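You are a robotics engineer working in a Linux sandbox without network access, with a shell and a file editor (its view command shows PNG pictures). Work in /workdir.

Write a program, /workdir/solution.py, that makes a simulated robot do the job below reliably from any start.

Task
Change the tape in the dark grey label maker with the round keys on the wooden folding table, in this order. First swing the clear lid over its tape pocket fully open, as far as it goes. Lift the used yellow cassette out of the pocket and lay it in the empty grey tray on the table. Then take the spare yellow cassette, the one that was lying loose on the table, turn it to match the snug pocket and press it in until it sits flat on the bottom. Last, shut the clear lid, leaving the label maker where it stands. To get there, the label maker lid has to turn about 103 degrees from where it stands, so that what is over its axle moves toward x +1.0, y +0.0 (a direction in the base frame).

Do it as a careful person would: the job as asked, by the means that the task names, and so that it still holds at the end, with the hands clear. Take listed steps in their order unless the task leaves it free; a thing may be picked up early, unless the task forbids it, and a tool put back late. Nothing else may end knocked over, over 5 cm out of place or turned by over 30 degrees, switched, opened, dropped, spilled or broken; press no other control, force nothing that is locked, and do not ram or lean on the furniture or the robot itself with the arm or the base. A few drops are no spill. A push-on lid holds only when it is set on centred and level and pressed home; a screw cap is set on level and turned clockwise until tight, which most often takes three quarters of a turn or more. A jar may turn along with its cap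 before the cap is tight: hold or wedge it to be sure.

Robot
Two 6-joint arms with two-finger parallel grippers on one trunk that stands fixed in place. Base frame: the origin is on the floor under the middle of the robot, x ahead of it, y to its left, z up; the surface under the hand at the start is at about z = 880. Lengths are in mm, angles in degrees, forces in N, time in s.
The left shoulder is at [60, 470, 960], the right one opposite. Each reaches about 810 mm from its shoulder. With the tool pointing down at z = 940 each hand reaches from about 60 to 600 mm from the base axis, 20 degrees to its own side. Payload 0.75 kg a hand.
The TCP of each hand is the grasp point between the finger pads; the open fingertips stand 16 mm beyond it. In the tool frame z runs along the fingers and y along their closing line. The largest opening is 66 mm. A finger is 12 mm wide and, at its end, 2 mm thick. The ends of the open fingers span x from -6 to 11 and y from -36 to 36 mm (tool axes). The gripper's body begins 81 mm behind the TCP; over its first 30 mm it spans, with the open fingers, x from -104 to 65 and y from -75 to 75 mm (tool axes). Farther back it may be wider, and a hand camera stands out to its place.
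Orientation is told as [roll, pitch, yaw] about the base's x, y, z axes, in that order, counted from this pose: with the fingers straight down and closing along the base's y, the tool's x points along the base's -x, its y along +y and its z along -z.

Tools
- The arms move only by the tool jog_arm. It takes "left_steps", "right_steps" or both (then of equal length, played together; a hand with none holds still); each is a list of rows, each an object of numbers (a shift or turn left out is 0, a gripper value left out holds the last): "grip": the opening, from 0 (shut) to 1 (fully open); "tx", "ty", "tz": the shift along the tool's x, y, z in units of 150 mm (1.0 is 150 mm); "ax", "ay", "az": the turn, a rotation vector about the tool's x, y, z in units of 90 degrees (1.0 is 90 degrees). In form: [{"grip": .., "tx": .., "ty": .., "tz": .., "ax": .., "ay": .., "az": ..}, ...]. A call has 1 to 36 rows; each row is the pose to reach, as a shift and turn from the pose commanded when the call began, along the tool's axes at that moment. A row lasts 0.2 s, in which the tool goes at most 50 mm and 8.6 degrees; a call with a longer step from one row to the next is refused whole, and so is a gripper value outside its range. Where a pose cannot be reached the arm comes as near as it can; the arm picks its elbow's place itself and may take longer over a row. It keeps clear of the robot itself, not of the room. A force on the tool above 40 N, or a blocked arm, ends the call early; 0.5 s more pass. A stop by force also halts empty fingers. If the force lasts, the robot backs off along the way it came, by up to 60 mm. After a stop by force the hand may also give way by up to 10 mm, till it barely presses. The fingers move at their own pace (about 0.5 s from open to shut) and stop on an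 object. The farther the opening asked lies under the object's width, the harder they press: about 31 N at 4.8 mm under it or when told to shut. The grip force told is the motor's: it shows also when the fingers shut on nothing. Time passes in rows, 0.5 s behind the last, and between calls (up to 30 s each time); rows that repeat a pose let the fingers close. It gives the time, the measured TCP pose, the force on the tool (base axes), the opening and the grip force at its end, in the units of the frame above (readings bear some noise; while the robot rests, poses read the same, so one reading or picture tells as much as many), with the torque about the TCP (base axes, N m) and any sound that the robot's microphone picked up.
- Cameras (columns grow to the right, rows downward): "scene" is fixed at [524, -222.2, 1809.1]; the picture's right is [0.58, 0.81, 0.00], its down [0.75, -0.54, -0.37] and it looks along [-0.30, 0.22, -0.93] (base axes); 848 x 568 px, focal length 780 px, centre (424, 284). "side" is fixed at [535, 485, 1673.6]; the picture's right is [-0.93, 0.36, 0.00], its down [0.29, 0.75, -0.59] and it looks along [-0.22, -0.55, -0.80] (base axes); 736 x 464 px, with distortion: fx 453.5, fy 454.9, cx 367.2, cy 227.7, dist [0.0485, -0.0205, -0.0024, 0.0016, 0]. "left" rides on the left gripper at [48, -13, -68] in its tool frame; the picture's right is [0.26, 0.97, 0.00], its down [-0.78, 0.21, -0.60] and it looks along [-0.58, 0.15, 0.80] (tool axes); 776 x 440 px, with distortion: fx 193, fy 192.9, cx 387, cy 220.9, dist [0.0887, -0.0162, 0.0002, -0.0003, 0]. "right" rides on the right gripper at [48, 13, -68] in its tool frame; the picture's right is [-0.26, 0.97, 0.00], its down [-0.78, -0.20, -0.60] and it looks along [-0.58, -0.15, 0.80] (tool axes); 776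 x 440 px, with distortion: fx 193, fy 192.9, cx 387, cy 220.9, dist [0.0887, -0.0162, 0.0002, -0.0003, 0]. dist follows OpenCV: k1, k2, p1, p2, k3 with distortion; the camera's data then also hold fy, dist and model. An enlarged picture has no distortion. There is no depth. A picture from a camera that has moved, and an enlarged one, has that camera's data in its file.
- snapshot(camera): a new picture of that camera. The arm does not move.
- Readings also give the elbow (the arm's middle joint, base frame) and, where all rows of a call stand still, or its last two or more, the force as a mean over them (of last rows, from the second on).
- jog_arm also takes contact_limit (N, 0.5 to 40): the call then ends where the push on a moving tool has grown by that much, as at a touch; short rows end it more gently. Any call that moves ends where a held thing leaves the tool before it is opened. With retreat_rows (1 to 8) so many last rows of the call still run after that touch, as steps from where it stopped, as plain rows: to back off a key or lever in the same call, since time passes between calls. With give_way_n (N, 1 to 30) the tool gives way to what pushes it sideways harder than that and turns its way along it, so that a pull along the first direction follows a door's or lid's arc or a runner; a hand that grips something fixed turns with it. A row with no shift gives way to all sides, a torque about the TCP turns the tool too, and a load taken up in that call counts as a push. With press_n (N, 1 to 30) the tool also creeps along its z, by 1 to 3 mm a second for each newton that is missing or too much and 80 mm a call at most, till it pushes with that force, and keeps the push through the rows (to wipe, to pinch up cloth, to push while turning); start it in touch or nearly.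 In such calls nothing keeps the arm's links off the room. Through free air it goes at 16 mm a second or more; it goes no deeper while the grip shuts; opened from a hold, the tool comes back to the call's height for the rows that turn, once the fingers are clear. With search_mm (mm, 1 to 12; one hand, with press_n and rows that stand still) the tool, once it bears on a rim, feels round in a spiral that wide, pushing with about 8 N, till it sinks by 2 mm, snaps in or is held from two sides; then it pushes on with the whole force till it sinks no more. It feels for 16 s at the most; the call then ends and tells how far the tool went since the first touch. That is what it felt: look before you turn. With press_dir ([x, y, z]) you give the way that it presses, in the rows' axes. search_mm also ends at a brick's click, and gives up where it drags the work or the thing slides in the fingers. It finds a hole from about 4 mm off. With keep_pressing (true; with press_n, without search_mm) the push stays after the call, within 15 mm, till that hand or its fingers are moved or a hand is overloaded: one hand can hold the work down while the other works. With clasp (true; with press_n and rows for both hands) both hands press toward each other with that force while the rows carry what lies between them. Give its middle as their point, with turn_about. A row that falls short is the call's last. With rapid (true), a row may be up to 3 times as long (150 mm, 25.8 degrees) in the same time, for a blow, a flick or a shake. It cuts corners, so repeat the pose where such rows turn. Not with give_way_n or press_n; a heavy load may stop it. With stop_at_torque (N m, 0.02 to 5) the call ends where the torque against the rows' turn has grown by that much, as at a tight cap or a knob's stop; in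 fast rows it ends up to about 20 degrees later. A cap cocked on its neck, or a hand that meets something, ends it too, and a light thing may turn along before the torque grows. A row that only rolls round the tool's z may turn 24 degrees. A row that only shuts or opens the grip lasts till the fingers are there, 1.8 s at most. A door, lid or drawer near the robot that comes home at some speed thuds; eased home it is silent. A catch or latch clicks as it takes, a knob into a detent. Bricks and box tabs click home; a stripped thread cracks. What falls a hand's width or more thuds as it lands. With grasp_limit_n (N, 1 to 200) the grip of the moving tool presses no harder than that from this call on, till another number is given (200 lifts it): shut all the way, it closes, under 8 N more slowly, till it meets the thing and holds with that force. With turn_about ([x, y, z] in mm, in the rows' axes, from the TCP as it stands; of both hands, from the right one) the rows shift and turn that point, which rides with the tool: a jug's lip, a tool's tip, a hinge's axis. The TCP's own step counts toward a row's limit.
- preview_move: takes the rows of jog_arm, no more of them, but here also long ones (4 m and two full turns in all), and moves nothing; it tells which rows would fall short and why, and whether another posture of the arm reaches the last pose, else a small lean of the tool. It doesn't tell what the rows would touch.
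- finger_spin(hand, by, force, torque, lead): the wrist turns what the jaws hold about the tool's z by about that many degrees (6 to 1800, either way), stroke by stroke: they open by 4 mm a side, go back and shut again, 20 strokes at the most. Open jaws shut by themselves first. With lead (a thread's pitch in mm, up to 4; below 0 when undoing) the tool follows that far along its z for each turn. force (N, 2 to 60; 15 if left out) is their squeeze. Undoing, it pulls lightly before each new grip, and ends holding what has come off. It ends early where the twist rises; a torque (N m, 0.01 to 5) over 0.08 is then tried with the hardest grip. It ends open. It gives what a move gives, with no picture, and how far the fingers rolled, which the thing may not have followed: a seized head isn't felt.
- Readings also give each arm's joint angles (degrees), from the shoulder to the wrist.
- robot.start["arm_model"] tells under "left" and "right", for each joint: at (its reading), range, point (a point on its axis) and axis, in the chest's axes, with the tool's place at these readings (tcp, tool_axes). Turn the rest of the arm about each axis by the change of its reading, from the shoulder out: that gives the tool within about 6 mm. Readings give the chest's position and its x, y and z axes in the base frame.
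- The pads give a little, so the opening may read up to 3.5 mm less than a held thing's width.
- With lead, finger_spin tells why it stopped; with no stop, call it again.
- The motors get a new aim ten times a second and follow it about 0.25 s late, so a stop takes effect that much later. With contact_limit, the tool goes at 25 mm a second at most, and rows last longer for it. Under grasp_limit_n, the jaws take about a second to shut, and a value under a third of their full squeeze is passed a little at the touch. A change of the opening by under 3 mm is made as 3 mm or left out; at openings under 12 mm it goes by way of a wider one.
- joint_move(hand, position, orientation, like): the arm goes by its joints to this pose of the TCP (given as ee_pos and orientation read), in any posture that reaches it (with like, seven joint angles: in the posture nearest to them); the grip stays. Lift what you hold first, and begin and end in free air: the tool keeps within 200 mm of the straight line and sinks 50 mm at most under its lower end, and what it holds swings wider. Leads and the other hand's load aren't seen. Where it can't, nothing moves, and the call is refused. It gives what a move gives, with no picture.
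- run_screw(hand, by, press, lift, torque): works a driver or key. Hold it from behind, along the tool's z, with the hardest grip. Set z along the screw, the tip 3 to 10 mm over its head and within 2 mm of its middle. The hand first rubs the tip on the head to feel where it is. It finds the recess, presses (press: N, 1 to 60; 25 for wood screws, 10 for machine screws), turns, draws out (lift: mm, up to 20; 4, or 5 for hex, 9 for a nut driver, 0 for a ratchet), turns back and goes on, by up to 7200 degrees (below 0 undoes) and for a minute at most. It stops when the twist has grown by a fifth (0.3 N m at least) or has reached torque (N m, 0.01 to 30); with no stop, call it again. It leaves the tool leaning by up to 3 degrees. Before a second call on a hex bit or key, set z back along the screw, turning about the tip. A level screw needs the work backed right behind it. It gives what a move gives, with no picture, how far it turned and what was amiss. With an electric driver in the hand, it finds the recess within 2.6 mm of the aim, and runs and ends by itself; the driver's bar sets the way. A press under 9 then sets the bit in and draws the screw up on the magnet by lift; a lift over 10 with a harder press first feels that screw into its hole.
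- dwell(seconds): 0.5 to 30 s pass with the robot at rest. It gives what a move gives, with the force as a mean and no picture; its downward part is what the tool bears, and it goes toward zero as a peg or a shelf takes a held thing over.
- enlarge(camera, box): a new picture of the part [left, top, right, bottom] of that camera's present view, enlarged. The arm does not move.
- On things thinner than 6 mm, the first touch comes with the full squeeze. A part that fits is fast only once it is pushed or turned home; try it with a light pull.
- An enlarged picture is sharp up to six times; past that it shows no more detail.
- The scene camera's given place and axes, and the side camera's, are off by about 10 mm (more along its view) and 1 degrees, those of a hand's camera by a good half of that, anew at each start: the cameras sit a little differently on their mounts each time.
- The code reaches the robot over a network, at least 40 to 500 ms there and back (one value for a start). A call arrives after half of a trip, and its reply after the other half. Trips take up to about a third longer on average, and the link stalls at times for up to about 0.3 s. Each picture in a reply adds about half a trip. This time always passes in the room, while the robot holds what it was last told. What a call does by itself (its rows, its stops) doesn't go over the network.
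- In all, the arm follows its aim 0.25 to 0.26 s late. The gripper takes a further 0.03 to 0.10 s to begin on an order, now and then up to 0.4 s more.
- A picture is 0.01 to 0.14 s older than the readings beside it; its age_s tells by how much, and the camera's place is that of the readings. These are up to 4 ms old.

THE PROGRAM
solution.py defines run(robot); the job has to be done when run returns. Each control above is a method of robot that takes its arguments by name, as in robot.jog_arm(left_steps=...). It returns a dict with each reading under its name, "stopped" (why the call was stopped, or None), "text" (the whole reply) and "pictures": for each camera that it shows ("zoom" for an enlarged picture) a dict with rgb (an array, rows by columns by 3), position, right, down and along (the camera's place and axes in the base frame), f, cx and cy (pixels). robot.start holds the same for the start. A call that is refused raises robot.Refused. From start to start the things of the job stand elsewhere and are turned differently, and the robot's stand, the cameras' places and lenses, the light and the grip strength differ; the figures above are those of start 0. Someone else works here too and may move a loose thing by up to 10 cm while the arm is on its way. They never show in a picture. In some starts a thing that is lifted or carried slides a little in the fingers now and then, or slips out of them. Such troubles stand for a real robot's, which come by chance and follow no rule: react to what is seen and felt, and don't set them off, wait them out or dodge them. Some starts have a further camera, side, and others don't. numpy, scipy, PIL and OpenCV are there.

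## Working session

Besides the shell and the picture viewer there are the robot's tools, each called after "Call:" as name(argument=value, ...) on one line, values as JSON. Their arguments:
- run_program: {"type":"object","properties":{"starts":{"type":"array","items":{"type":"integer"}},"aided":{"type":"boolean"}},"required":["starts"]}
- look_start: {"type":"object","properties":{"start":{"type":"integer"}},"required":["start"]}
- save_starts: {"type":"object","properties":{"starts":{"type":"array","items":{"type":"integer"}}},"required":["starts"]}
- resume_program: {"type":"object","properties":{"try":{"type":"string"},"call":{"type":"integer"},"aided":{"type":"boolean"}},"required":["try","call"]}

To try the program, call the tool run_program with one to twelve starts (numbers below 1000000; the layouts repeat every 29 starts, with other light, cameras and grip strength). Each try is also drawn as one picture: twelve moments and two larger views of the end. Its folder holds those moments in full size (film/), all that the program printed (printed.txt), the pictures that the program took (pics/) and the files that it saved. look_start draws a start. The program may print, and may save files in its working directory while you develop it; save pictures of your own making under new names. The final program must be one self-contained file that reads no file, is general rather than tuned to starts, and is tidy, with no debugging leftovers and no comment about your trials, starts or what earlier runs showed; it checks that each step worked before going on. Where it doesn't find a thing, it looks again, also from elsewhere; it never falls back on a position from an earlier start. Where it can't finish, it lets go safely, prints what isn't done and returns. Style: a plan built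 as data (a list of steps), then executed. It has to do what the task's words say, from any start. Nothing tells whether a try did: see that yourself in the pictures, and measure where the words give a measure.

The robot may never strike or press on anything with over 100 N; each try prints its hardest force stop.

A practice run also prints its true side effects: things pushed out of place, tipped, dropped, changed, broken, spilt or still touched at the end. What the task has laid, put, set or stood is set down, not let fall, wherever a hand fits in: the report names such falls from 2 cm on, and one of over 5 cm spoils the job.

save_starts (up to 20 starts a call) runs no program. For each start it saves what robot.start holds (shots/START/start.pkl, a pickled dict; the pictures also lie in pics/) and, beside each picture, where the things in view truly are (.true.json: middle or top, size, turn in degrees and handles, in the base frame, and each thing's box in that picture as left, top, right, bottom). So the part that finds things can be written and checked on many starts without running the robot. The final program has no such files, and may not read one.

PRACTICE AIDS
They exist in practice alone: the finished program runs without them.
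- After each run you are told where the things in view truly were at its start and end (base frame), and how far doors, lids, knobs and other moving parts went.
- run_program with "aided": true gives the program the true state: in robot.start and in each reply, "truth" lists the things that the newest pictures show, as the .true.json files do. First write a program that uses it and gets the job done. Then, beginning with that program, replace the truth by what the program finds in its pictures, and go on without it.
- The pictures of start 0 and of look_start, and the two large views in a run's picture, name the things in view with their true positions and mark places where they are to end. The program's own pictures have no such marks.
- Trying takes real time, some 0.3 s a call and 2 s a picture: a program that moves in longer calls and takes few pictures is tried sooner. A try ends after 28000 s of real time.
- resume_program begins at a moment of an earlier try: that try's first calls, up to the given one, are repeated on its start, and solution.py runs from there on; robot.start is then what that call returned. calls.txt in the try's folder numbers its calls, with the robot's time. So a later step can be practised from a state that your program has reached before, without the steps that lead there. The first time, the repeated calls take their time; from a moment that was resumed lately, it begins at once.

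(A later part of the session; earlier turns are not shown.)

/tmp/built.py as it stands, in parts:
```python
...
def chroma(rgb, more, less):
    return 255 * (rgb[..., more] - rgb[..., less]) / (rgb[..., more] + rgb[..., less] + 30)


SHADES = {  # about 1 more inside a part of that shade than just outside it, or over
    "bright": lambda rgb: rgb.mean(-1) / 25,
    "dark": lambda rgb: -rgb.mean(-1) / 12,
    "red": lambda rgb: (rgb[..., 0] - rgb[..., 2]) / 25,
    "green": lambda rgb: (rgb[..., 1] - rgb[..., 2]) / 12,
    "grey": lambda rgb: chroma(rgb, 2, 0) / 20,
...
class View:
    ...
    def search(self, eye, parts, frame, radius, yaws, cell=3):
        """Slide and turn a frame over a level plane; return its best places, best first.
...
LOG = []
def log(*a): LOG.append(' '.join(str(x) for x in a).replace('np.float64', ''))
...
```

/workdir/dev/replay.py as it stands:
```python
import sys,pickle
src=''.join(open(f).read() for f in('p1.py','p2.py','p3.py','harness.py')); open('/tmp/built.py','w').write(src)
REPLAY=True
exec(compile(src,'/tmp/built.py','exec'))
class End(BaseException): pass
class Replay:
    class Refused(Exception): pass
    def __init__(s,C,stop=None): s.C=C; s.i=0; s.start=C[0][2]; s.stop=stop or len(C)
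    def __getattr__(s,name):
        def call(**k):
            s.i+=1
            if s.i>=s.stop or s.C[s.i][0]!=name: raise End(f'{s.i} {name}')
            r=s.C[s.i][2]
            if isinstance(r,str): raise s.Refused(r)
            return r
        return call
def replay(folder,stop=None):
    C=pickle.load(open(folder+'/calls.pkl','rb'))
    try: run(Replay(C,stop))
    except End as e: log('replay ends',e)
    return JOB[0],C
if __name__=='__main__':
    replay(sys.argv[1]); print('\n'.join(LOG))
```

```bash
cd /workdir/dev && cut -c1-220 ../runs/018_start87/log.txt | sed -n '/lay the used/,/put the spare/p' | head -80
```

```text
== lay the used cassette in the tray
62   obs scene tray OK 0.91 [ 307.6 -186.8  880.5] -38.6 t0.2 
63   obs scene used OK 1.00 [458.8 104.4 896.5] -0.9 t0.1 
  plan left cost 2.4 head 0 lean 22 spin 0 maker [ -15. -125.    0.] -60
65 grip l [-292.   159.2  206.2]  w66.0 F[-1.  2. -2.]  
66 swing_to l [-55.1  24.6 132.7] e[-4.7  2.4 -7.3] w66.0 F[-13.  15.  -6.]  
67   obs left maker OK 0.76 [460.4 102.1 881.8] -0.5 t0.1 
68   obs left used OK 1.00 [459.8 102.4 897.8] -0.2 t0.1 
69 move l [-5.   1.3 45.9] e[-3.4  0.4 -6.1] w66.0 F[-15.  14.  -1.]  
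70   obs left maker OK 0.77 [459.8 102.4 881.9] -0.4 t0.1 
71   obs left used OK 1.00 [459.5 102.5 897.9] -0.3 t0.1 
72 move l [-1.8  1.5 36.3] e[-1.4  1.2 -3.7] w66.0 F[ 4. -3.  7.]  
73 move l [-0.4  0.4 38. ] e[-0.1  0.1 -2. ] w66.0 F[ 0.  2. -9.]  
74 move l [ 0.6 -0.8 41.6] e[ 1.  -1.1  1.6] w66.0 F[-0.  1. -8.]  
75 move l [-0.1 -1.7 41.8] e[ 0.2 -2.   1.8] w66.0 F[ 8. -9.  2.]  
76 move l [-2.8  0.8 36.4] e[-2.4  0.5 -3.6] w66.0 F[ 5. -6.  3.]  
77 move l [-1.5  0.7 19.5] e[-1.1  0.4 -0.5] w66.0 F[ 2. -2.  7.]  
78 grip l [-0.2  0.6 19.7]  w59.1 F[  6. -10.  11.]  | lid 105 bay [461,98,896] -91 t0 U[461,99,905] -91 t0 S[398,282,889] -17 t0
79 move l [-1.3 -0.5 53. ] e[-0.9 -0.8  1. ] w59.1 F[ -0.   0. -10.]  | lid 105 bay [461,98,896] -91 t0 U[460,98,939] -91 t0 S[398,282,889] -17 t0
80   obs left used OK 0.80 [459.4 102.1 931.2] -0.1 t1.8 hold [-0.3 -0.  -0.2] [ 0.3 -1.5 -0. ]
81 move l [ -20.3 -117.2   56.2] e[-0.5  0.8 -2. ] w59.1 F[-19.  22.  -6.]  | lid 105 bay [461,98,896] -91 t0 U[439,-19,941] -151 t1 S[398,282,889] -17 t0
82   obs left maker OK 0.70 [460.  102.1 882. ] -0.3 t0.1 
83   obs left used OK 0.88 [440.1 -16.1 934.7] -60.9 t1.1 hold [-1.5  0.   0.5] [ 0.5 -0.5  0.2]
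84 move l [ -15.3 -123.2   31. ] e[ 0.4  0.5 -1.5] w59.1 F[-18.  23.  -4.]  | lid 105 bay [461,98,896] -91 t0 U[445,-25,915] -151 t1 S[398,282,889] -17 t0
85   obs left used OK 0.93 [445.9 -22.2 908.2] -60.5 t0.4 hold [-1.6  0.   0.5] [ 0.5 -0.5  0.3]
86 move l [ -16.  -123.9    4.8] e[-0.2 -0.3  2.7] w59.1 F[ 15. -16.  15.]  | lid 105 bay [461,98,896] -91 t0 U[444,-26,889] -150 t0 S[398,282,889] -17 t0
87 grip l [ -16.  -124.     5.1]  w66.0 F[-3.  3. -1.]  
88 move l [ -14.2 -124.7   40.1] e[ 1.6 -1.1  5.6] w66.0 F[ -2.   3. -10.]  
89 move l [-39.5 -89.6 135.6] e[-0.4 -0.   0.6] w66.0 F[ 19. -23.   6.]  
90 swing_to l [-289.1  162.5  205.9] e[ 1.6 -4.  -4.3] w66.0 F[  5. -11.   8.]  
91   obs scene tray OK 0.93 [ 309.8 -189.   882. ] -38.2 t0.2 
92   obs scene used OK 0.80 [442.9 -22.3 881.9] -60.0 t0.1 
  plan right cost 0.9 head 90 lean 22 spin 0 tray [0. 0. 4.] -30
93 grip r [-288.6 -374.1  205. ]  w59.8 F[ 2.  2. -1.]  
94 swing_to r [ -62.5 -165.6  115.9] e[-3.2 -3.2 -8.2] w59.8 F[-11. -14.  -4.]  
95   obs right maker OK 0.61,0.61,0.61,0.61,0.12,0.11,0.13 [460.7 103.1 882.2] -0.4 t0.1 
96   obs right used OK 0.99 [444.  -21.3 882.1] -60.0 t0.1 
97 move r [ -18.3 -124.7   37.7] e[-1.7  0.5  1.6] w59.8 F[-12. -14.   0.]  
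98   obs right maker OK 0.48,0.21,0.23,0.20,0.29,0.48,0.29 [460.6 103.1 882.2] -0.3 t0.1 
99   obs right used OK 0.98 [444.8 -21.4 882.2] -59.9 t0.1 
100 move r [ -15.2 -126.3   22.2] e[-0.  -1.9 -1.8] w59.8 F[1. 3. 6.]  
101 move r [ -15.4 -125.3   22.4] e[-0.3 -0.8 -1.6] w59.8 F[13. 16. -1.]  
102 move r [ -15.2 -124.5   24.3] e[-0.  -0.   0.3] w59.8 F[ 5.  6. -5.]  
103 move r [ -15.7 -124.2    3.4] e[-0.5  0.2 -0.6] w59.8 F[0. 0. 8.]  
104 grip r [ -13.8 -124.9    3.3]  w43.0 F[-6. -9.  4.]  | lid 105 bay [461,98,896] -91 t0 U[445,-27,889] -150 t0 S[398,282,889] -17 t0
105 move r [ -14.  -122.6   38. ] e[1.1 1.8 2. ] w43.0 F[ 1. -1. -9.]  | lid 105 bay [461,98,896] -91 t0 U[445,-24,924] -150 t0 S[398,282,889] -17 t0
106   obs right used OK 0.83 [445.3 -19.5 918. ] -59.2 t0.7 hold [ 0.1 -0.2 -1.4] [ 0.4 -0.5 -0.6]
107 move r [-151.6 -295.2   43. ] e[ 0.   0.8 -1.8] w43.0 F[ 8. 12. -0.]  | lid 105 bay [461,98,896] -91 t0 U[306,-194,931] -159 t0 S[398,282,889] -17 t0
108   obs right tray OK 0.90 [ 312.7 -189.2  882.2] -37.8 t0.2 
109   obs right used OK 0.82 [ 307.7 -190.2  923.9] -68.2 t0.4 hold [-0.2 -0.2 -1.4] [ 0.5 -0.  -0.1]
110 move r [-146.  -293.2   35.7] e[1.1 0.  0.8] w43.0 F[-0.  3.  6.]  | lid 105 bay [461,98,896] -91 t0 U[310,-193,922] -158 t0 S[398,282,889] -17 t0
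111   obs right used OK 0.87 [ 312.3 -189.   914.4] -67.9 t0.7 hold [-0.1 -0.3 -1.4] [ 0.5 -0.4 -0.1]
112 move r [-145.9 -292.7    7. ] e[1.2 0.5 2.6] w43.0 F[ 2.  3. 13.]  | lid 105 bay [461,98,896] -91 t0 U[310,-192,893] -158 t0 S[398,282,889] -17 t0
113 grip r [-145.9 -292.6    7. ]  w59.8 F[-1.  0.  9.]  | lid 105 bay [461,98,896] -91 t0 U[313,-198,893] -158 t0 S[398,282,889] -17 t0
114 move r [-147.2 -293.4   36.9] e[-0.1 -0.1 -0. ] w60.0 F[ 1. -0. -9.]  
115 move r [-183.1 -318.3  136.3] e[-1.1  1.5  1. ] w60.0 F[ 3.  0. -9.]  
116 swing_to r [-287.9 -373.3  201.9] e[ 0.9  1.5 -8.6] w60.0 F[ 1.  2. -8.]  
117   obs scene tray OK 0.92 [ 313.9 -195.5  882.4] -37.9 t0.3 
118   obs scene used OK 0.94 [ 313.  -193.6  886.3] -68.2 t0.2 
== put the spare cassette in the pocket
```

```bash
cd /workdir/dev && cat pics.py | head -30; cat reobs.py | head -60; cut -c1-200 ../runs/018_start44/log.txt | sed -n '/lay the used/,/put the spare/p' | head -60
```

```text
import sys,pickle,cv2,numpy as np
from vis import sheet
C=pickle.load(open(sys.argv[1]+'/calls.pkl','rb'))
P=[(i,k['camera'],r['pictures']['zoom']['rgb']) for i,(n,k,r) in enumerate(C) if n=='enlarge' and not isinstance(r,str)]
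if len(sys.argv)<3: print([(i,c) for i,c,_ in P]); sys.exit()
ims=[]
for i,c,im in P:
    if str(i) in sys.argv[4:]:
        im=im.copy(); cv2.putText(im,f'{i} {c}',(5,25),0,.9,(255,0,0),2); ims.append(im)
sheet(ims,int(sys.argv[2]),int(sys.argv[3]))
# replay a run with the present vision code but the recorded decisions unknown: stops where the calls diverge
from replay import *
replay(sys.argv[1]); print('\n'.join(l[:110] for l in LOG if ('obs' in l and int(l.split()[0])>=int(sys.argv[2])) or 'replay' in l))
== lay the used cassette in the tray
63   obs scene tray OK 0.60,0.60,0.60,0.60,0.60,0.60,0.60 [ 304.5 -184.3  879.5] -82.9 t0.0 
64   obs scene used OK 0.74 [456.9  57.3 895.4] 0.1 t0.1 
  plan left cost 0.5 head 0 lean 22 spin 180 maker [-195.  -50.    0.] 0
66 grip l [-287.2  211.8  206.1]  w66.0 F[ 2. -2. -0.]  
67 swing_to l [-50.7  26.3 132.3] e[-2.5  2.1 -7.8] w66.0 F[-11.  15.  -6.]  
68   obs left maker OK 0.84 [460.   54.2 881.6] -0.3 t0.1 
69   obs left used OK 0.99 [459.5  54.6 897.6] -0.4 t0.1 
70 move l [-3.2 -0.  50.3] e[-1.7 -1.  -1.7] w66.0 F[-14.  18.  -3.]  
71   obs left maker OK 0.72 [459.4  54.7 881.8] -0.4 t0.1 
72   obs left used OK 1.00 [459.   55.1 897.7] -0.4 t0.1 
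73 move l [ 1.  -0.9 43.4] e[ 1.4 -1.4  3.4] w66.0 F[ 14. -18.   2.]  
74 move l [-0.4 -0.1 40.1] e[ 0.1 -0.6  0.1] w66.0 F[ 12. -15.   3.]  
75 move l [-0.9  0.9 18. ] e[-0.5  0.4 -2. ] w66.0 F[ 3. -3.  5.]  
76 grip l [-0.8  1.1 17.7]  w58.7 F[-2.  5.  3.]  | lid 105 bay [461,50,896] -90 t0 U[461,50,905] -90 t0 S[378,330,889] -14 t0
77 move l [-1.1  0.5 50.2] e[-0.7  0.  -1.8] w58.7 F[-0.  1. -9.]  | lid 105 bay [461,50,896] -90 t0 U[460,49,938] -90 t0 S[378,330,889] -14 t0
78   obs left used OK 1.00 [459.2  54.  929.7] -0.3 t0.7 hold [-0.   0.1 -1.4] [ 0.4 -0.1 -0. ]
79 move l [-200.8  -45.3   52.5] e[-0.5  0.8 -4.8] w58.7 F[ 2. -7.  5.]  | lid 105 bay [461,50,896] -90 t0 U[259,6,937] -90 t1 S[378,330,889] -14 t0
80   obs left maker NO 0.35,0.00,0.35,0.00,0.35,0.35 [459.5  54.6 881.8] -0.4 t0.1 
80   obs left maker NO 0.35,0.09,0.35,0.00,0.35,0.35 [459.5  54.6 881.8] -0.4 t0.1 
81   obs scene maker OK 0.67,0.67,0.67,0.67,0.28,0.67,0.15 [459.2  54.8 881.7] -0.1 t0.1 
82   obs left maker NO 0.35,0.35,0.00,0.35,0.00,0.35 [459.2  54.8 881.7] -0.1 t0.1 
82   obs left maker NO 0.34,0.35,0.10,0.35,0.09,0.35 [459.2  54.8 881.7] -0.1 t0.1 
83 grip l [-201.3  -43.7   51.5]  w58.7 F[ 1. -6.  3.]  | lid 105 bay [461,50,896] -90 t0 U[258,6,936] -90 t1 S[378,330,889] -14 t0
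84 move l [-0.8 -0.4 64.6] e[-0.5 -0.8  1.9] w58.7 F[-15.  19.  -5.]  | lid 105 bay [461,50,896] -90 t0 U[460,48,952] -90 t0 S[378,330,889] -14 t0
85   obs left used OK 1.00 [459.9  53.2 943.4] -0.4 t2.5 hold [-0.5  0.1 -0.8] [0.4 2.5 0. ]
86 move l [-1.2  1.  47. ] e[-0.6  0.6 -0.2] w58.7 F[-3.  2.  2.]  | lid 105 bay [461,50,896] -90 t0 U[460,50,934] -91 t3 S[378,330,889] -14 t0
87   obs left used OK 1.00 [458.6  55.  925.9] -0.6 t2.6 hold [ 0.  -0.  -1.3] [ 0.1  0.  -0. ]
88 move l [-0.   0.8 17.5] e[0.2 0.5 1.3] w58.7 F[  9. -11.   6.]  | lid 105 bay [461,50,896] -90 t0 U[461,50,905] -90 t0 S[378,330,889] -14 t0
89 grip l [ 0.1  0.9 16.7]  w66.0 F[  9. -11.   4.]  
90 move l [ 0.2 -0.5 47.8] e[ 0.4 -0.9 -0.9] w66.0 F[ 2. -2. -7.]  
91 move l [-30.3  13.  135. ] e[ 0.1 -1.5 -0. ] w66.0 F[ 14. -17.   4.]  
92 swing_to l [-288.4  211.9  205.8] e[ 1.1 -3.2 -4. ] w66.0 F[  4. -10.   6.]  
93   obs scene tray OK 0.59,0.59,0.59,0.59,0.59,0.59,0.59 [ 306.8 -186.1  881.8] -82.9 t0.0 
94   obs scene used OK 0.73 [459.4  55.3 897.7] -0.3 t0.1 
95   obs scene tray OK 0.62,0.62,0.62,0.62,0.62,0.62,0.62 [ 307.1 -186.2  881.8] -82.9 t0.0 
96   obs scene used OK 0.75 [459.7  55.4 897.7] -0.1 t0.1 
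  plan left cost 0.5 head 0 lean 27 spin 0 maker [-195.  -50.    0.] 0
98 swing_to l [-57.6  25.9 132.3] e[-4.3  1.6 -8.1] w66.0 F[-11.  15.  -5.]  
99   obs left used OK 0.99 [459.8  55.4 897.7] -0.3 t0.1 
100 move l [-1.7  2.4 53.4] e[-0.6  1.5  0.9] w66.0 F[-13.  16.  -2.]  
101   obs left used OK 1.00 [459.7  55.3 897.6] -0.4 t0.1 
102 move l [ 0.5  2.4 39.6] e[ 0.5  2.1 -0.3] w66.0 F[ 3. -3.  5.]  
103 move l [-0.8  0.4 37.9] e[-0.7  0.1 -2. ] w66.0 F[-11.  15.  -3.]  
104 move l [-0.2  0.2 38.7] e[-0.2 -0.1 -1.2] w66.0 F[ 2. -2. -5.]  
105 move l [-0.3 -0.7 41. ] e[-0.2 -1.   1.1] w66.0 F[-0.  0. -8.]  
106 move l [ 1.1 -0.1 43.3] e[ 1.1 -0.4  3.4] w66.0 F[ 15. -20.   1.]  
107 move l [-0.3  0.9 18.3] e[-0.2  0.7 -2.1] w66.0 F[-11.  14.   0.]  
108 grip l [ 0.2  0.8 18.3]  w58.7 F[ 2. -3.  4.]  | lid 105 bay [461,50,896] -90 t0 U[462,51,905] -90 t0 S[378,330,889] -14 t0
109 move l [ 0.9  0.1 51. ] e[ 0.9 -0.2 -1.4] w58.7 F[-1.  1. -9.]  | lid 105 bay [461,50,896] -90 t0 U[462,50,938] -91 t1 S[378,330,889] -14 t0
110   obs left used OK 0.78 [460.2  55.1 930.4] -0.3 t1.1 hold [ 0.6  0.1 -1.8] [ 0.4 -1.1 -0. ]
111 move l [-200.7  -44.5   54.1] e[-0.   1.4 -3.3] w58.7 F[-1.  7.  1.]  | lid 105 bay [461,50,896] -90 t0 U[260,6,938] -90 t2 S[378,330,889] -14 t0
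112   obs left maker OK 0.75 [459.8  55.1 882. ] -0.3 t0.1 
113   obs left used OK 0.90 [259.3  11.6 929.7] -0.2 t1.9 hold [-0.2 -0.  -1.5] [ 0.3 -0.2  0. ]
114 move l [-195.9  -49.9   33. ] e[-0.7  0.1  2. ] w58.7 F[-0. -3.  6.]  | lid 105 bay [461,50,896] -90 t0 U[265,1,920] -90 t0 S[378,330,889] -14 t0
115 move l [-194.9  -50.    31.1] e[0.3 0.  0.1] w58.7 F[ 0. -3.  5.]  | lid 105 bay [461,50,896] -90 t0 U[265,1,918] -90 t0 S[378,330,889] -14 t0
116   obs left used OK 1.00 [264.6   6.2 909.4] -0.1 t0.6 hold [-0.3 -0.1 -1.5] [ 0.  -0.  -0.2]
117 move l [-195.8  -51.4    2.2] e[-0.5 -1.3  1.6] w58.7 F[ 0. -9. 11.]  | lid 105 bay [461,50,896] -90 t0 U[265,0,889] -91 t1 S[378,330,889] -14 t0
118 grip l [-195.7  -52.     2. ]  w65.7 F[-1. -7. 10.]  | lid 105 bay [461,50,896] -90 t0 U[265,0,889] -91 t0 S[378,330,889] -14 t0
119 move l [-194.3  -51.8   33.5] e[ 0.9 -1.7  0.5] w66.0 F[ 1.  1. -9.]  
```

```bash
cd /workdir/dev && cut -c1-200 ../runs/018_start74/log.txt | sed -n '/lay the used/,/shut the lid/p' | head -100
```

```text
== lay the used cassette in the tray
60   obs scene tray OK 0.98 [ 412.3 -282.1  880.8] 1.6 t0.0 
61   obs scene used OK 0.99 [509.5   3.2 896.9] -0.9 t0.2 
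  plan right cost 14.0 head 0 lean 35 spin 0 tray [0. 0. 4.] -30
63 grip r [-336.  -275.5  204.5]  w66.0 F[ 1. -1. -2.]  
64 swing_to r [-65.4 -25.  132.2] e[-3.5 -1.3 -9.6] w66.0 F[-14. -21.  -7.]  
65   obs right maker OK 0.73 [509.    1.  880.6] -0.6 t0.2 
66   obs right used OK 1.00 [508.5   1.5 896.6] -0.5 t0.2 
67 move r [-3.3  0.6 50.1] e[-1.2  0.6 -3.9] w66.0 F[-14. -19.  -2.]  
68   obs right maker OK 0.70 [508.    0.1 881. ] -0.5 t0.2 
69   obs right used OK 1.00 [507.3   0.  897. ] 0.1 t0.2 
70 move r [-0.3  1.1 53.7] e[ 0.5  0.9 13.7] w66.0 F[12. 18. -1.]  
71 move r [-0.9 -2.  39.2] e[-0.2 -2.1 -0.8] w66.0 F[2. 5. 7.]  
72 move r [-2.6 -2.5 31.5] e[-1.9 -2.6 -8.5] w66.0 F[-18. -26.  -4.]  
73 move r [-0.1  3.6 48.1] e[0.7 3.4 8.1] w66.0 F[ 4.  7. -5.]  
74 move r [ 0.1  4.5 48.7] e[0.9 4.3 8.7] w66.0 F[12. 18.  3.]  
75 move r [ 1.3  3.2 35.8] e[ 2.1  3.1 13.8] w66.0 F[ 2.  6. 13.]  | lid 105 bay [510,-1,896] -91 t0 U[511,-1,905] -90 t0 S[357,153,889] 148 t0
76 move r [ 1.9  3.3 35.9] e[ 2.6  3.2 19.9] w66.0 F[ 4.  9. 18.]  
77 move r [ 1.2  1.8 18.2] e[1.9 1.7 8.2] w66.0 F[ 7. 15. 15.]  | lid 105 bay [510,-1,896] -90 t0 U[512,1,905] -90 t0 S[357,153,889] 148 t0
78 grip r [ 1.8  1.5 18.3]  w59.0 F[ 5. 11. 13.]  | lid 105 bay [511,0,896] -90 t0 U[513,1,905] -90 t0 S[357,153,889] 148 t0
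79 move r [-1.6 -1.8 48.7] e[-0.9 -2.  -5.3] w59.0 F[-14. -21.  -4.]  | lid 105 bay [511,0,896] -90 t0 U[509,-2,935] -90 t2 S[357,153,889] 148 t0
80   obs right used OK 0.46 [506.7  -2.  926.6] 0.0 t1.9 hold [-1.3  0.1 -3.2] [-0.2 -1.1  0.1]
81 move r [ -98.5 -283.5   47.2] e[2.4 0.4 2.2] w59.0 F[ 9. 12. -2.]  | lid 105 bay [511,0,896] -90 t0 U[410,-284,934] -118 t0 S[357,153,889] 148 t0
82   obs right tray OK 0.96 [ 412.1 -283.6  879.5] 1.4 t0.0 
83   obs right used OK 0.75 [ 407.6 -283.1  924.6] -28.5 t0.5 hold [-2.   0.2 -2.7] [ 0.3 -1.3  0.5]
84 move r [ -96.9 -282.    37.5] e[-0.3  1.2  1.8] w59.0 F[1. 2. 5.]  | lid 105 bay [511,0,896] -90 t0 U[414,-283,923] -118 t1 S[357,153,889] 148 t0
85 move r [ -96.5 -282.7   36. ] e[0.1 0.4 0.3] w59.0 F[0. 1. 6.]  | lid 105 bay [511,0,896] -90 t0 U[414,-283,921] -118 t1 S[357,153,889] 148 t0
86   obs right used OK 0.82 [ 412.3 -282.2  912.1] -27.6 t0.7 hold [-2.1 -0.  -2.7] [-0.3 -1.1 -0.1]
87 move r [ -96.1 -282.8    8.4] e[0.6 0.5 3.2] w59.0 F[-4. -2.  8.]  | lid 105 bay [511,0,896] -90 t0 U[414,-284,893] -119 t1 S[357,153,889] 148 t0
88 grip r [ -96.2 -282.9    8.4]  w66.0 F[ 2.  2. -1.]  | lid 105 bay [511,0,896] -90 t0 U[414,-284,893] -119 t0 S[357,153,889] 148 t0
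89 move r [ -97.9 -283.3   36. ] e[-1.2 -0.  -1.6] w66.0 F[ -1.   0. -11.]  
90 move r [-147.1 -280.6  134.1] e[-0.3  0.2 -1.1] w66.0 F[ 2. -0. -9.]  
91 swing_to r [-335.8 -270.7  201. ] e[ 1.6  0.9 -8.5] w66.0 F[ 1. -1. -9.]  
92   obs scene tray OK 0.98 [ 411.5 -284.   879.4] 1.8 t0.0 
93   obs scene used OK 0.56,0.56,0.25,0.26,0.56,0.55,0.23 [ 410.4 -281.8  883.3] -28.8 t0.0 
== put the spare cassette in the pocket
94   obs scene maker OK 0.72 [508.9   1.  879.2] -0.5 t0.3 
95   obs scene spare OK 0.98 [355.7 155.8 878.8] 57.6 t0.2 
  plan left cost 12.7 head 0 lean 35 spin 0 maker [ 0.  0. 16.] 0
97 grip l [-343.1  265.1  204.7]  w66.0 F[-0. -2.  0.]  
98 swing_to l [-199.2  144.1  118.2] e[-3.5  0.7 -5.9] w66.0 F[-8. 17. -6.]  
99   obs left spare OK 0.99 [358.1 154.8 879.3] 57.4 t0.1 
100 move l [-154.3  151.    37.4] e[ 0.1 -1.9  1. ] w66.0 F[ 1. -4.  6.]  
101   obs left spare OK 0.94 [358.5 154.1 879.6] 57.6 t0.1 
102 move l [-153.2  151.6   22.5] e[ 0.1 -1.2  0. ] w66.0 F[ 2. -5.  6.]  
103 move l [-153.8  153.5   20.7] e[-0.4  0.7 -1.7] w66.0 F[ 4. -9.  3.]  
104 move l [-152.6  153.2   23. ] e[0.7 0.4 0.6] w66.0 F[-4.  7. -7.]  
105 move l [-152.6  152.9    5.8] e[0.7 0.2 1.4] w66.0 F[ 2. -4.  6.]  
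106 grip l [-152.2  152.8    5.6]  w59.0 F[ 1. -2.  6.]  
107 move l [-154.5  152.2   35.2] e[-1.1 -0.7 -1.2] w59.0 F[-0.  3. -9.]  | lid 105 bay [511,0,896] -90 t0 U[414,-284,893] -119 t0 S[356,152,919] 148 t0
108   obs left spare OK 0.51 [355.4 151.  906.6] 57.5 t13.2 hold [ 2.3 -0.1  4.6] [ -0.5 -12.8   0. ]
109 move l [ 0.4  1.8 68.6] e[-0.3  1.7 -1.9] w59.0 F[-15.  23.  -2.]  | lid 105 bay [511,0,896] -90 t0 U[414,-284,893] -119 t0 S[509,2,952] 90 t13
110   obs left maker OK 0.75 [509.3   0.3 879.8] -0.2 t0.3 
111   obs left spare OK 0.98 [510.    1.9 943.5] -0.3 t11.8 hold [ 1.5 -0.1  0.4] [-0.5 -0.  -0. ]
112 move l [ 0.5 -0.8 48.2] e[-1.  -0.9 -2.1] w59.0 F[-20.  27.  -6.]  | lid 105 bay [511,0,896] -90 t0 U[414,-284,893] -119 t0 S[509,0,931] 90 t1
113 move l [ 1.1 -0.7 52.6] e[-0.3 -0.8  2.2] w59.0 F[-11.  14.  -7.]  | lid 105 bay [511,0,896] -90 t0 U[414,-284,893] -119 t0 S[510,0,935] 90 t1
114 move l [ 1.4  0.1 52.7] e[-0.   0.1  2.3] w59.0 F[ 15. -22.   2.]  
115 move l [ 1.5  0.3 52.8] e[0.1 0.3 2.4] w59.0 F[ 16. -25.   4.]  | lid 105 bay [511,0,896] -90 t0 U[414,-284,893] -119 t0 S[510,1,935] 90 t1
116 move l [ 0.7  1.2 47.2] e[-0.7  1.2 -3.2] w59.0 F[ 22. -32.   3.]  | lid 105 bay [511,0,896] -90 t0 U[414,-284,893] -119 t0 S[509,2,930] 90 t0
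117   obs left spare OK 0.60 [508.2   1.2 921.5] -0.1 t0.7 hold [ 1.8  0.  -0.2] [-0.6  0.8 -0.2]
118 move l [ 2.7 -0.8 22.5] e[ 0.8 -0.8  3.1] w59.0 F[  8. -17.  13.]  | lid 105 bay [511,0,896] -90 t0 U[414,-284,893] -119 t0 S[511,0,905] 89 t0
119 grip l [ 2.8 -0.4 25. ]  w66.0 F[-16.  23.  -4.]  
120 move l [ 1.  -0.4 48.8] e[-0.8 -0.6 -3. ] w66.0 F[-20.  26.  -5.]  
121 move l [-35.2  16.8 133.6] e[ 2.   1.9 -1. ] w66.0 F[ 19. -28.   6.]  
122 swing_to l [-339.3  265.5  204.6] e[ 2.  -3.4 -2.9] w66.0 F[  4. -10.   7.]  
123   obs scene maker OK 0.70 [509.4   0.5 879.8] -0.6 t0.3 
124   obs scene spare OK 0.98 [509.7   0.7 895.7] -1.2 t0.3 
== press the spare cassette flat
125 grip l [-342.3  265.4  203.4]  w0.0 F[ 2. -3.  1.]  
126 swing_to l [-66.1  25.  145.2] e[ -4.    0.9 -10.4] w0.0 F[-16.  22.  -9.]  
127   obs left maker OK 0.74 [509.5   0.5 879.8] -0.4 t0.3 
128 move l [-1.7  1.5 64.6] e[-1.8  1.1 -1.4] w0.0 F[-19.  25.  -5.]  
129   obs left maker OK 0.80 [510.1  -0.3 879.6] -0.3 t0.3 
130 move l [ 0.9  1.4 37.2] e[ 0.7  1.1 -5.8] w0.0 F[ 10. -16.  11.]  | lid 105 bay [511,0,896] -90 t0 U[414,-284,893] -119 t0 S[512,0,905] 89 t0
131 move l [ 1.6 -1.  52.2] e[ 1.4 -1.4  9.2] w0.0 F[-3.  4. -9.]  | lid 105 bay [511,0,896] -90 t0 U[414,-284,893] -119 t0 S[513,0,905] 89 t0
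132 move l [-0.3  1.5 44.4] e[-0.5  1.2  1.4] w0.0 F[ 22. -31.   4.]  
133 press l [-1.5  4.1 37.1]  w0.0 F[ 13. -18.   9.]  | lid 105 bay [511,0,896] -90 t0 U[414,-284,893] -119 t0 S[512,1,905] 89 t0
134 lift_off l [-3.2  3.5 50.5]  w0.0 F[-20.  27.  -5.]  | lid 105 bay [511,0,896] -90 t0 U[414,-284,893] -119 t0 S[510,2,905] 89 t0
135 move l [-12.2   6.6  86.5] e[1.6 1.1 0.6] w0.0 F[-19.  29.  -8.]  
136   obs left maker OK 0.77 [510.1  -0.2 879.6] -0.3 t0.3 
137   obs left spare OK 0.99 [510.    0.9 896. ] -1.1 t0.4 
138 move l [-25.7  10.4 136.2] e[0.1 0.1 1.5] w0.0 F[ 20. -29.   8.]  
139 swing_to l [-340.7  266.1  204.3] e[ 1.8 -2.9 -3.1] w0.0 F[ 6. -9.  6.]  
== shut the lid
```

```bash
cd /workdir/dev && python pics.py ../runs/018_start74 3 560 80 83 85 108 111 113 2>&1 | head -3; python pics.py ../runs/018_start74 | head -c 1500
```

```text
[(5, 'left'), (7, 'left'), (10, 'right'), (12, 'right'), (13, 'scene'), (14, 'scene'), (15, 'scene'), (16, 'scene'), (17, 'scene'), (18, 'scene'), (19, 'scene'), (22, 'right'), (24, 'right'), (29, 'left'), (31, 'left'), (58, 'scene'), (59, 'scene'), (60, 'scene'), (61, 'scene'), (62, 'scene'), (65, 'right'), (66, 'right'), (68, 'right'), (69, 'right'), (80, 'right'), (82, 'right'), (83, 'right'), (86, 'right'), (92, 'scene'), (93, 'scene'), (94, 'scene'), (95, 'scene'), (96, 'scene'), (99, 'left'), (101, 'left'), (108, 'left'), (110, 'left'), (111, 'left'), (117, 'left'), (123, 'scene'), (124, 'scene'), (127, 'left'), (129, 'left'), (136, 'left'), (137, 'left'), (140, 'scene'), (142, 'left'), (146, 'left'), (152, 'scene'), (153, 'scene'), (154, 'side'), (155, 'side')]
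```

View /tmp/a.png

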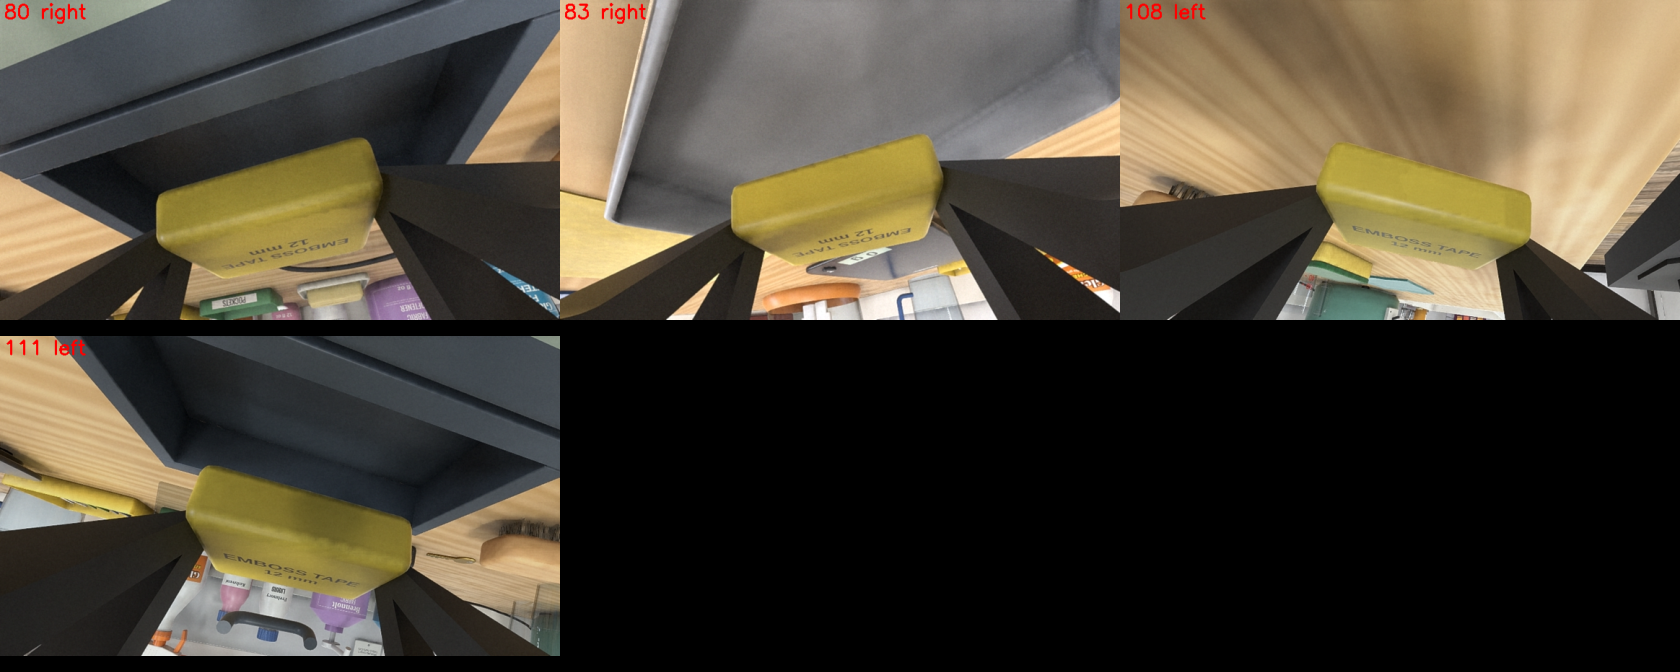

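```bash
cd /workdir/runs && grep -H "hold \[" 01[3-8]*/log.txt | python3 -c "
import sys,re
rows=[]
for l in sys.stdin:
    m=re.match(r'(\S+)/log.txt:(\d+)\s+obs (\w+) (\w+) (OK|NO) ([\d.,]+).*hold \[(.*?)\] \[(.*?)\]',l)
    if not m: continue
    sh=max(map(float,m.group(6).split(','))); t=[float(x) for x in m.group(7).split()]; r=[float(x) for x in m.group(8).split()]
    rows.append((sh,m.group(1),m.group(2),m.group(4),m.group(5),t,r))
rows.sort()
print(len(rows))
for r in rows:
    if r[0]<.72 or abs(r[6][1])>4: print(*r)
" | head -70
```

```text
259
0.39 017_start8 135 spare NO [1.6, -0.1, -2.0] [-0.0, -0.0, 0.1]
0.46 015_start29 76 used OK [-0.5, 0.0, -1.7] [0.2, -2.2, -0.2]
0.46 018_start74 80 used OK [-1.3, 0.1, -3.2] [-0.2, -1.1, 0.1]
0.47 015_start29 141 used OK [0.4, 0.0, -1.3] [0.1, -2.8, -0.0]
0.48 015_start29 121 used OK [1.1, 0.0, -0.6] [0.1, -1.7, -0.3]
0.48 015_start29 171 used OK [2.0, 0.0, -0.2] [0.2, -1.6, -0.0]
0.49 015_start29 119 used OK [1.0, 0.0, -0.2] [0.1, -2.0, -0.5]
0.49 015_start29 182 used OK [1.8, -0.1, -0.5] [-0.2, -0.7, -0.6]
0.49 015_start29 88 used OK [-1.2, -0.2, -2.4] [-0.8, 1.1, -1.3]
0.49 016_start58 77 used OK [-0.5, 0.1, -2.0] [0.3, -0.3, -0.3]
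0.49 017_start8 129 spare OK [1.6, -0.1, -2.0] [-0.0, -0.0, 0.1]
0.5 017_start8 160 spare OK [1.3, -0.1, -0.6] [-0.0, 0.3, 0.1]
0.51 015_start35 124 spare OK [2.0, -0.0, -2.5] [-0.0, -0.6, 0.1]
0.51 018_start74 108 spare OK [2.3, -0.1, 4.6] [-0.5, -12.8, 0.0]
0.52 015_start47 78 used OK [-1.0, -0.0, 1.6] [-0.1, -0.8, 0.1]
0.52 015_start47 93 used OK [-1.0, 0.0, 1.6] [-0.1, -1.1, 0.1]
0.53 015_start29 152 used OK [-0.1, -0.1, -2.1] [-0.4, 0.2, -0.5]
0.53 015_start33 128 spare OK [1.1, -0.2, -1.3] [-0.7, -0.7, -0.3]
0.53 015_start47 120 used OK [-0.3, 0.3, -1.2] [0.4, -1.3, 0.0]
0.53 017_start11 102 used OK [0.8, 0.1, -2.1] [-0.8, -6.5, -0.4]
0.54 016_start5 102 used OK [-0.3, -0.9, -3.2] [-1.9, 0.2, 0.4]
0.54 017_start8 104 used OK [-0.2, -0.8, -3.4] [-0.9, 0.0, 0.2]
0.55 014_start16 78 used NO [0.0, 0.0, -0.0] [-0.0, 0.0, 0.0]
0.55 014_start16 78 used NO [0.0, 0.0, -0.0] [-0.0, 0.0, 0.0]
0.56 015_start29 85 used OK [-1.3, -0.1, -2.0] [-0.7, 0.9, -1.2]
0.56 015_start45 78 used OK [-0.5, -0.0, -1.2] [0.2, -0.8, -0.3]
0.56 015_start47 87 used OK [-0.9, -0.1, 1.8] [-0.2, -1.2, 0.1]
0.56 017_start8 135 spare OK [1.5, -0.0, 13.0] [0.6, -4.1, 0.3]
0.56 017_start8 138 spare OK [1.5, -0.1, 13.0] [0.6, -4.0, 0.2]
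0.57 014_start16 87 used OK [0.6, -0.0, 2.4] [-0.3, -1.1, -0.0]
0.57 014_start16 89 used OK [0.6, -0.0, 2.1] [-0.2, -0.9, -0.1]
0.57 018_start87 129 spare OK [0.9, -0.1, -1.5] [0.0, 0.0, 0.1]
0.58 015_start35 76 used OK [1.1, 0.0, -0.1] [0.0, -0.9, -0.3]
0.59 017_start58 135 spare OK [0.4, -0.0, -1.0] [0.1, -0.0, 0.1]
0.6 015_start29 110 used OK [0.9, 0.0, -1.0] [0.1, -0.1, -0.3]
0.6 015_start29 180 used OK [1.7, -0.1, -0.4] [-0.2, -0.2, -0.7]
0.6 018_start74 117 spare OK [1.8, 0.0, -0.2] [-0.6, 0.8, -0.2]
0.62 015_start29 150 used OK [-0.1, -0.1, -1.9] [-0.4, 0.0, -0.6]
0.62 018_start64 133 spare OK [-2.7, -0.1, -1.1] [-0.4, 2.4, 0.3]
0.64 018_start44 161 spare OK [-0.7, -0.1, -0.6] [0.1, 0.2, -0.1]
0.65 014_start3 122 spare OK [-0.8, 0.1, -1.1] [-0.0, -0.0, -0.1]
0.65 016_start5 105 used OK [-0.3, -1.0, -2.0] [-3.0, 0.6, 0.5]
0.65 016_start58 122 spare OK [1.1, -0.0, -1.0] [0.2, -0.0, -0.1]
0.65 018_start64 135 spare OK [-2.4, -0.1, -1.1] [-0.3, 2.1, 0.2]
0.66 015_start47 117 used OK [0.2, 0.1, -1.5] [0.4, -1.4, 0.3]
0.66 017_start12 186 spare OK [0.9, -0.2, -1.1] [-0.4, -0.3, 0.3]
0.68 018_start67 78 used OK [-1.2, 0.3, 0.9] [0.5, -0.6, 0.2]
0.69 018_start32 123 spare OK [1.3, -0.1, -1.3] [-0.1, -0.1, -0.0]
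0.71 016_start4 120 spare OK [1.0, -0.0, 5.0] [0.3, -0.2, 0.2]
0.71 016_start4 141 spare OK [0.9, -0.2, 0.1] [-0.4, -0.0, 0.1]
0.77 017_start11 107 used OK [1.5, 0.1, -2.3] [-1.1, -7.2, -1.7]
0.89 017_start11 105 used OK [1.4, 0.1, -2.5] [-1.3, -6.9, -1.4]
0.91 014_start6 232 used OK [-0.4, 0.1, 0.5] [0.2, -4.9, 0.1]
0.98 014_start3 78 used OK [0.2, -0.1, 10.3] [0.1, -6.7, -0.1]
0.98 014_start6 234 used OK [-0.4, 0.1, 0.5] [0.1, -5.1, 0.1]
0.98 014_start6 271 used OK [-0.3, 0.0, 4.0] [-0.0, -9.5, 0.2]
0.99 014_start6 273 used OK [-0.2, 0.1, 3.9] [-0.1, -9.8, 0.1]
1.0 014_start3 80 used OK [-0.0, -0.2, 10.3] [0.0, -6.4, -0.1]
1.0 014_start6 193 used OK [0.4, 0.0, 7.1] [-0.1, -6.8, -0.0]
1.0 014_start6 195 used OK [0.4, 0.1, 7.1] [-0.1, -6.8, 0.0]
```

```bash
cd /workdir/runs && awk '$1>=126 && $1<=142' 017_start8/log.txt | cut -c1-190; cd ../dev; cat replay.py | head -50
```

```text
126 move l [-105.   187.4    5.5] e[-0.6  0.4 -1. ] w65.5 F[ 1. -4.  6.]  
127 grip l [-104.9  187.5    5. ]  w59.0 F[-0. -4.  9.]  | lid 105 bay [460,48,896] -91 t0 U[325,-242,893] -98 t0 S[357,237,889] 152 t0
128 move l [-104.   186.3   32. ] e[ 0.5 -0.7 -6.4] w59.0 F[ 1. -2. -8.]  | lid 105 bay [460,48,896] -91 t0 U[325,-242,893] -98 t0 S[359,236,916] 151 t0
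129   obs left spare OK 0.49 [350.2 233.9 906.1] 61.5 t0.6 hold [ 1.6 -0.1 -2. ] [-0.  -0.   0.1]
132 !! move Failed('injected drop')
133 grip l [-28.1  53.   54.8]  w58.8 F[-2.  3.  3.]  | lid 105 bay [460,48,896] -91 t0 U[325,-242,893] -98 t0 S[432,103,929] 107 t0
134 move l [-108.7  182.9   49. ] e[ 1.4 -3.5  0.6] w58.8 F[  9. -14.  -3.]  | lid 105 bay [460,48,896] -91 t0 U[325,-242,893] -98 t0 S[354,232,918] 152 t4
135   obs left spare NO 0.39 [345.3 230.6 923.2] 61.5 t0.7 hold [ 1.6 -0.1 -2. ] [-0.  -0.   0.1]
135   obs left spare OK 0.56 [345.2 229.6 908.3] 61.4 t4.6 hold [ 1.5 -0.  13. ] [ 0.6 -4.1  0.3]
136 move l [-102.4  185.1   52.3] e[ 1.6 -2.7  4.9] w58.8 F[-7. 14. -2.]  | lid 105 bay [460,48,896] -91 t0 U[325,-242,893] -98 t0 S[361,235,921] 152 t1
137 move l [-103.7  187.5   49.1] e[ 0.3 -0.3  1.6] w58.8 F[0. 1. 4.]  | lid 105 bay [460,48,896] -91 t0 U[325,-242,893] -98 t0 S[359,238,918] 152 t0
138   obs left spare OK 0.56 [351.2 235.6 907.8] 61.9 t0.2 hold [ 1.5 -0.1 13. ] [ 0.6 -4.   0.2]
139 move l [-102.8  185.7   19.6] e[ 1.  -2.1  2.7] w58.8 F[ 2. -5. 10.]  | lid 105 bay [460,48,896] -91 t0 U[325,-242,893] -98 t0 S[360,236,889] 152 t0
140 grip l [-102.6  186.4   17.3]  w66.0 F[ 1. -3.  6.]  
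141 move l [-102.9  185.9   51.9] e[ 1.1 -2.   2.4] w66.0 F[-1.  2. -9.]  
142 move l [-125.7  177.3  135. ] e[1.8 0.1 1.1] w66.0 F[ 1.  1. -9.]  
import sys,pickle
src=''.join(open(f).read() for f in('p1.py','p2.py','p3.py','harness.py')); open('/tmp/built.py','w').write(src)
REPLAY=True
exec(compile(src,'/tmp/built.py','exec'))
class End(BaseException): pass
class Replay:
    class Refused(Exception): pass
    def __init__(s,C,stop=None): s.C=C; s.i=0; s.start=C[0][2]; s.stop=stop or len(C)
    def __getattr__(s,name):
        def call(**k):
            s.i+=1
            if s.i>=s.stop or s.C[s.i][0]!=name: raise End(f'{s.i} {name}')
            r=s.C[s.i][2]
            if isinstance(r,str): raise s.Refused(r)
            return r
        return call
def replay(folder,stop=None):
    C=pickle.load(open(folder+'/calls.pkl','rb'))
    try: run(Replay(C,stop))
    except End as e: log('replay ends',e)
    return JOB[0],C
if __name__=='__main__':
    replay(sys.argv[1]); print('\n'.join(LOG))
```

```bash
cd /workdir/dev && nproc && cat > tshade.py <<'EOF'
# replay with another yellow shade; print the shares of cassette fits
import replay as R, sys, re, io, contextlib
k, div = float(sys.argv[1]), float(sys.argv[2])
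R.SHADES['yellow'] = lambda rgb: (R.chroma(rgb, 1, 2) - k * R.chroma(rgb, 0, 1)) / div
for f in sys.argv[3:]:
    with contextlib.redirect_stdout(io.StringIO()): R.replay(f)
    out = []
    for l in R.LOG:
        m = re.match(r'(\d+)\s+obs (\w+) (used|spare) (OK|NO) ([\d.,]+)(.*)', l)
        if m:
            h = re.search(r'hold \[(.*?)\] \[(.*?)\]', m.group(6))
            out.append(f"{m.group(1)}{m.group(2)[0]}{'H' if h else ''}:{max(map(float, m.group(5).split(','))):.2f}" + (f"({float(h.group(2).split()[1]):.0f})" if h else ''))
    print(k, div, f[-8:], R.LOG[-1][:22], ' '.join(out))
EOF
for k in "0 25" "1 25" "1.5 25" "2 25"; do (OMP_NUM_THREADS=1 timeout 500 python tshade.py $k ../runs/018_start74 ../runs/018_start87 ../runs/018_start64 > "/tmp/sh_$k.txt" 2>&1 &) ; done; sleep 100; cat /tmp/sh_*.txt | cut -c1-600 | sort -k3,3 -k1,1n
```

```text
2
1.5 25.0 _start64 replay ends 73 jog_arm 18s:1.00 59s:1.00 64l:1.00 67l:0.91
1.5 25.0 _start74 155   lid side None |  18s:0.95 61s:0.91 66r:0.96 69r:0.91 80rH:0.57(-2) 83rH:0.66(-1) 86rH:0.78(-1) 93s:0.54 95s:0.97 99l:1.00 101l:1.00 108lH:0.49(1) 111lH:0.98(-0) 117lH:0.61(0) 124s:0.91 137l:0.99
1.5 25.0 _start87 170   lid side None |  18s:0.80 63s:0.99 68l:0.99 71l:0.99 80lH:0.81(-1) 83lH:0.98(-0) 85lH:0.98(-0) 92s:0.80 96r:1.00 99r:1.00 106rH:0.95(-0) 109rH:0.98(0) 111rH:0.93(-0) 118s:0.66 120s:0.81 122l:1.00 124l:1.00 129lH:0.66(0) 132lH:0.77(-2) 134lH:0.80(-2) 141s:0.99 153l:1.00
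```

```bash
sleep 20; cat /tmp/sh_*.txt | cut -c1-600 | sort -k3,3 -k1,1n; pgrep -f tshade | wc -l
```

```text
0.0 25.0 _start64 170   lid side None |  18s:1.00 59s:1.00 64l:1.00 67l:0.99 73lH:0.73(-1) 76lH:0.90(-0) 79lH:0.98(-0) 86s:0.70 90r:1.00 93r:1.00 105rH:0.99(-2) 108rH:0.88(-2) 111rH:0.89(-2) 118s:0.82 120s:0.98 122l:0.95 124l:0.81 129lH:0.99(0) 133lH:0.62(2) 135lH:0.65(2) 142s:1.00 153l:1.00
1.0 25.0 _start64 replay ends 73 jog_arm 18s:1.00 59s:1.00 64l:0.97 67l:0.97
1.5 25.0 _start64 replay ends 73 jog_arm 18s:1.00 59s:1.00 64l:1.00 67l:0.91
2.0 25.0 _start64 replay ends 73 jog_arm 18s:1.00 59s:0.99 64l:0.95 67l:0.91
0.0 25.0 _start74 155   lid side None |  18s:0.98 61s:0.99 66r:1.00 69r:1.00 80rH:0.46(-1) 83rH:0.75(-1) 86rH:0.82(-1) 93s:0.56 95s:0.98 99l:0.99 101l:0.94 108lH:0.51(-13) 111lH:0.98(-0) 117lH:0.60(1) 124s:0.98 137l:0.99
1.0 25.0 _start74 155   lid side None |  18s:0.96 61s:0.96 66r:1.00 69r:0.94 80rH:0.53(-2) 83rH:0.67(-1) 86rH:0.81(-1) 93s:0.56 95s:0.96 99l:1.00 101l:0.99 108lH:0.49(1) 111lH:0.95(-0) 117lH:0.59(0) 124s:0.97 137l:1.00
1.5 25.0 _start74 155   lid side None |  18s:0.95 61s:0.91 66r:0.96 69r:0.91 80rH:0.57(-2) 83rH:0.66(-1) 86rH:0.78(-1) 93s:0.54 95s:0.97 99l:1.00 101l:1.00 108lH:0.49(1) 111lH:0.98(-0) 117lH:0.61(0) 124s:0.91 137l:0.99
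2.0 25.0 _start74 155   lid side None |  18s:0.93 61s:0.82 66r:0.94 69r:0.81 80rH:0.65(-1) 83rH:0.69(-1) 86rH:0.77(-1) 93s:0.54 95s:0.97 99l:1.00 101l:1.00 108lH:0.48(1) 111lH:0.97(-0) 117lH:0.62(0) 124s:0.81 137l:0.95
0.0 25.0 _start87 170   lid side None |  18s:0.87 63s:1.00 68l:1.00 71l:1.00 80lH:0.80(-2) 83lH:0.88(-0) 85lH:0.93(-0) 92s:0.80 96r:0.99 99r:0.98 106rH:0.83(-0) 109rH:0.82(-0) 111rH:0.87(-0) 118s:0.94 120s:0.88 122l:1.00 124l:0.98 129lH:0.57(0) 132lH:0.73(-2) 134lH:0.78(-2) 141s:1.00 153l:1.00
1.0 25.0 _start87 170   lid side None |  18s:0.81 63s:1.00 68l:1.00 71l:0.99 80lH:0.81(-1) 83lH:0.94(-0) 85lH:0.98(-0) 92s:0.80 96r:1.00 99r:1.00 106rH:0.89(-0) 109rH:0.92(0) 111rH:0.94(-0) 118s:0.83 120s:0.81 122l:1.00 124l:1.00 129lH:0.62(0) 132lH:0.80(-2) 134lH:0.80(-2) 141s:1.00 153l:1.00
1.5 25.0 _start87 170   lid side None |  18s:0.80 63s:0.99 68l:0.99 71l:0.99 80lH:0.81(-1) 83lH:0.98(-0) 85lH:0.98(-0) 92s:0.80 96r:1.00 99r:1.00 106rH:0.95(-0) 109rH:0.98(0) 111rH:0.93(-0) 118s:0.66 120s:0.81 122l:1.00 124l:1.00 129lH:0.66(0) 132lH:0.77(-2) 134lH:0.80(-2) 141s:0.99 153l:1.00
2.0 25.0 _start87 170   lid side None |  18s:0.80 63s:0.93 68l:0.98 71l:0.88 80lH:0.81(-1) 83lH:0.99(-0) 85lH:0.98(-0) 92s:0.80 96r:1.00 99r:1.00 106rH:0.95(-0) 109rH:0.95(0) 111rH:0.90(0) 118s:0.54 120s:0.80 122l:1.00 124l:1.00 129lH:0.72(0) 132lH:0.75(-1) 134lH:0.79(-2) 141s:0.95 153l:0.97
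0
```

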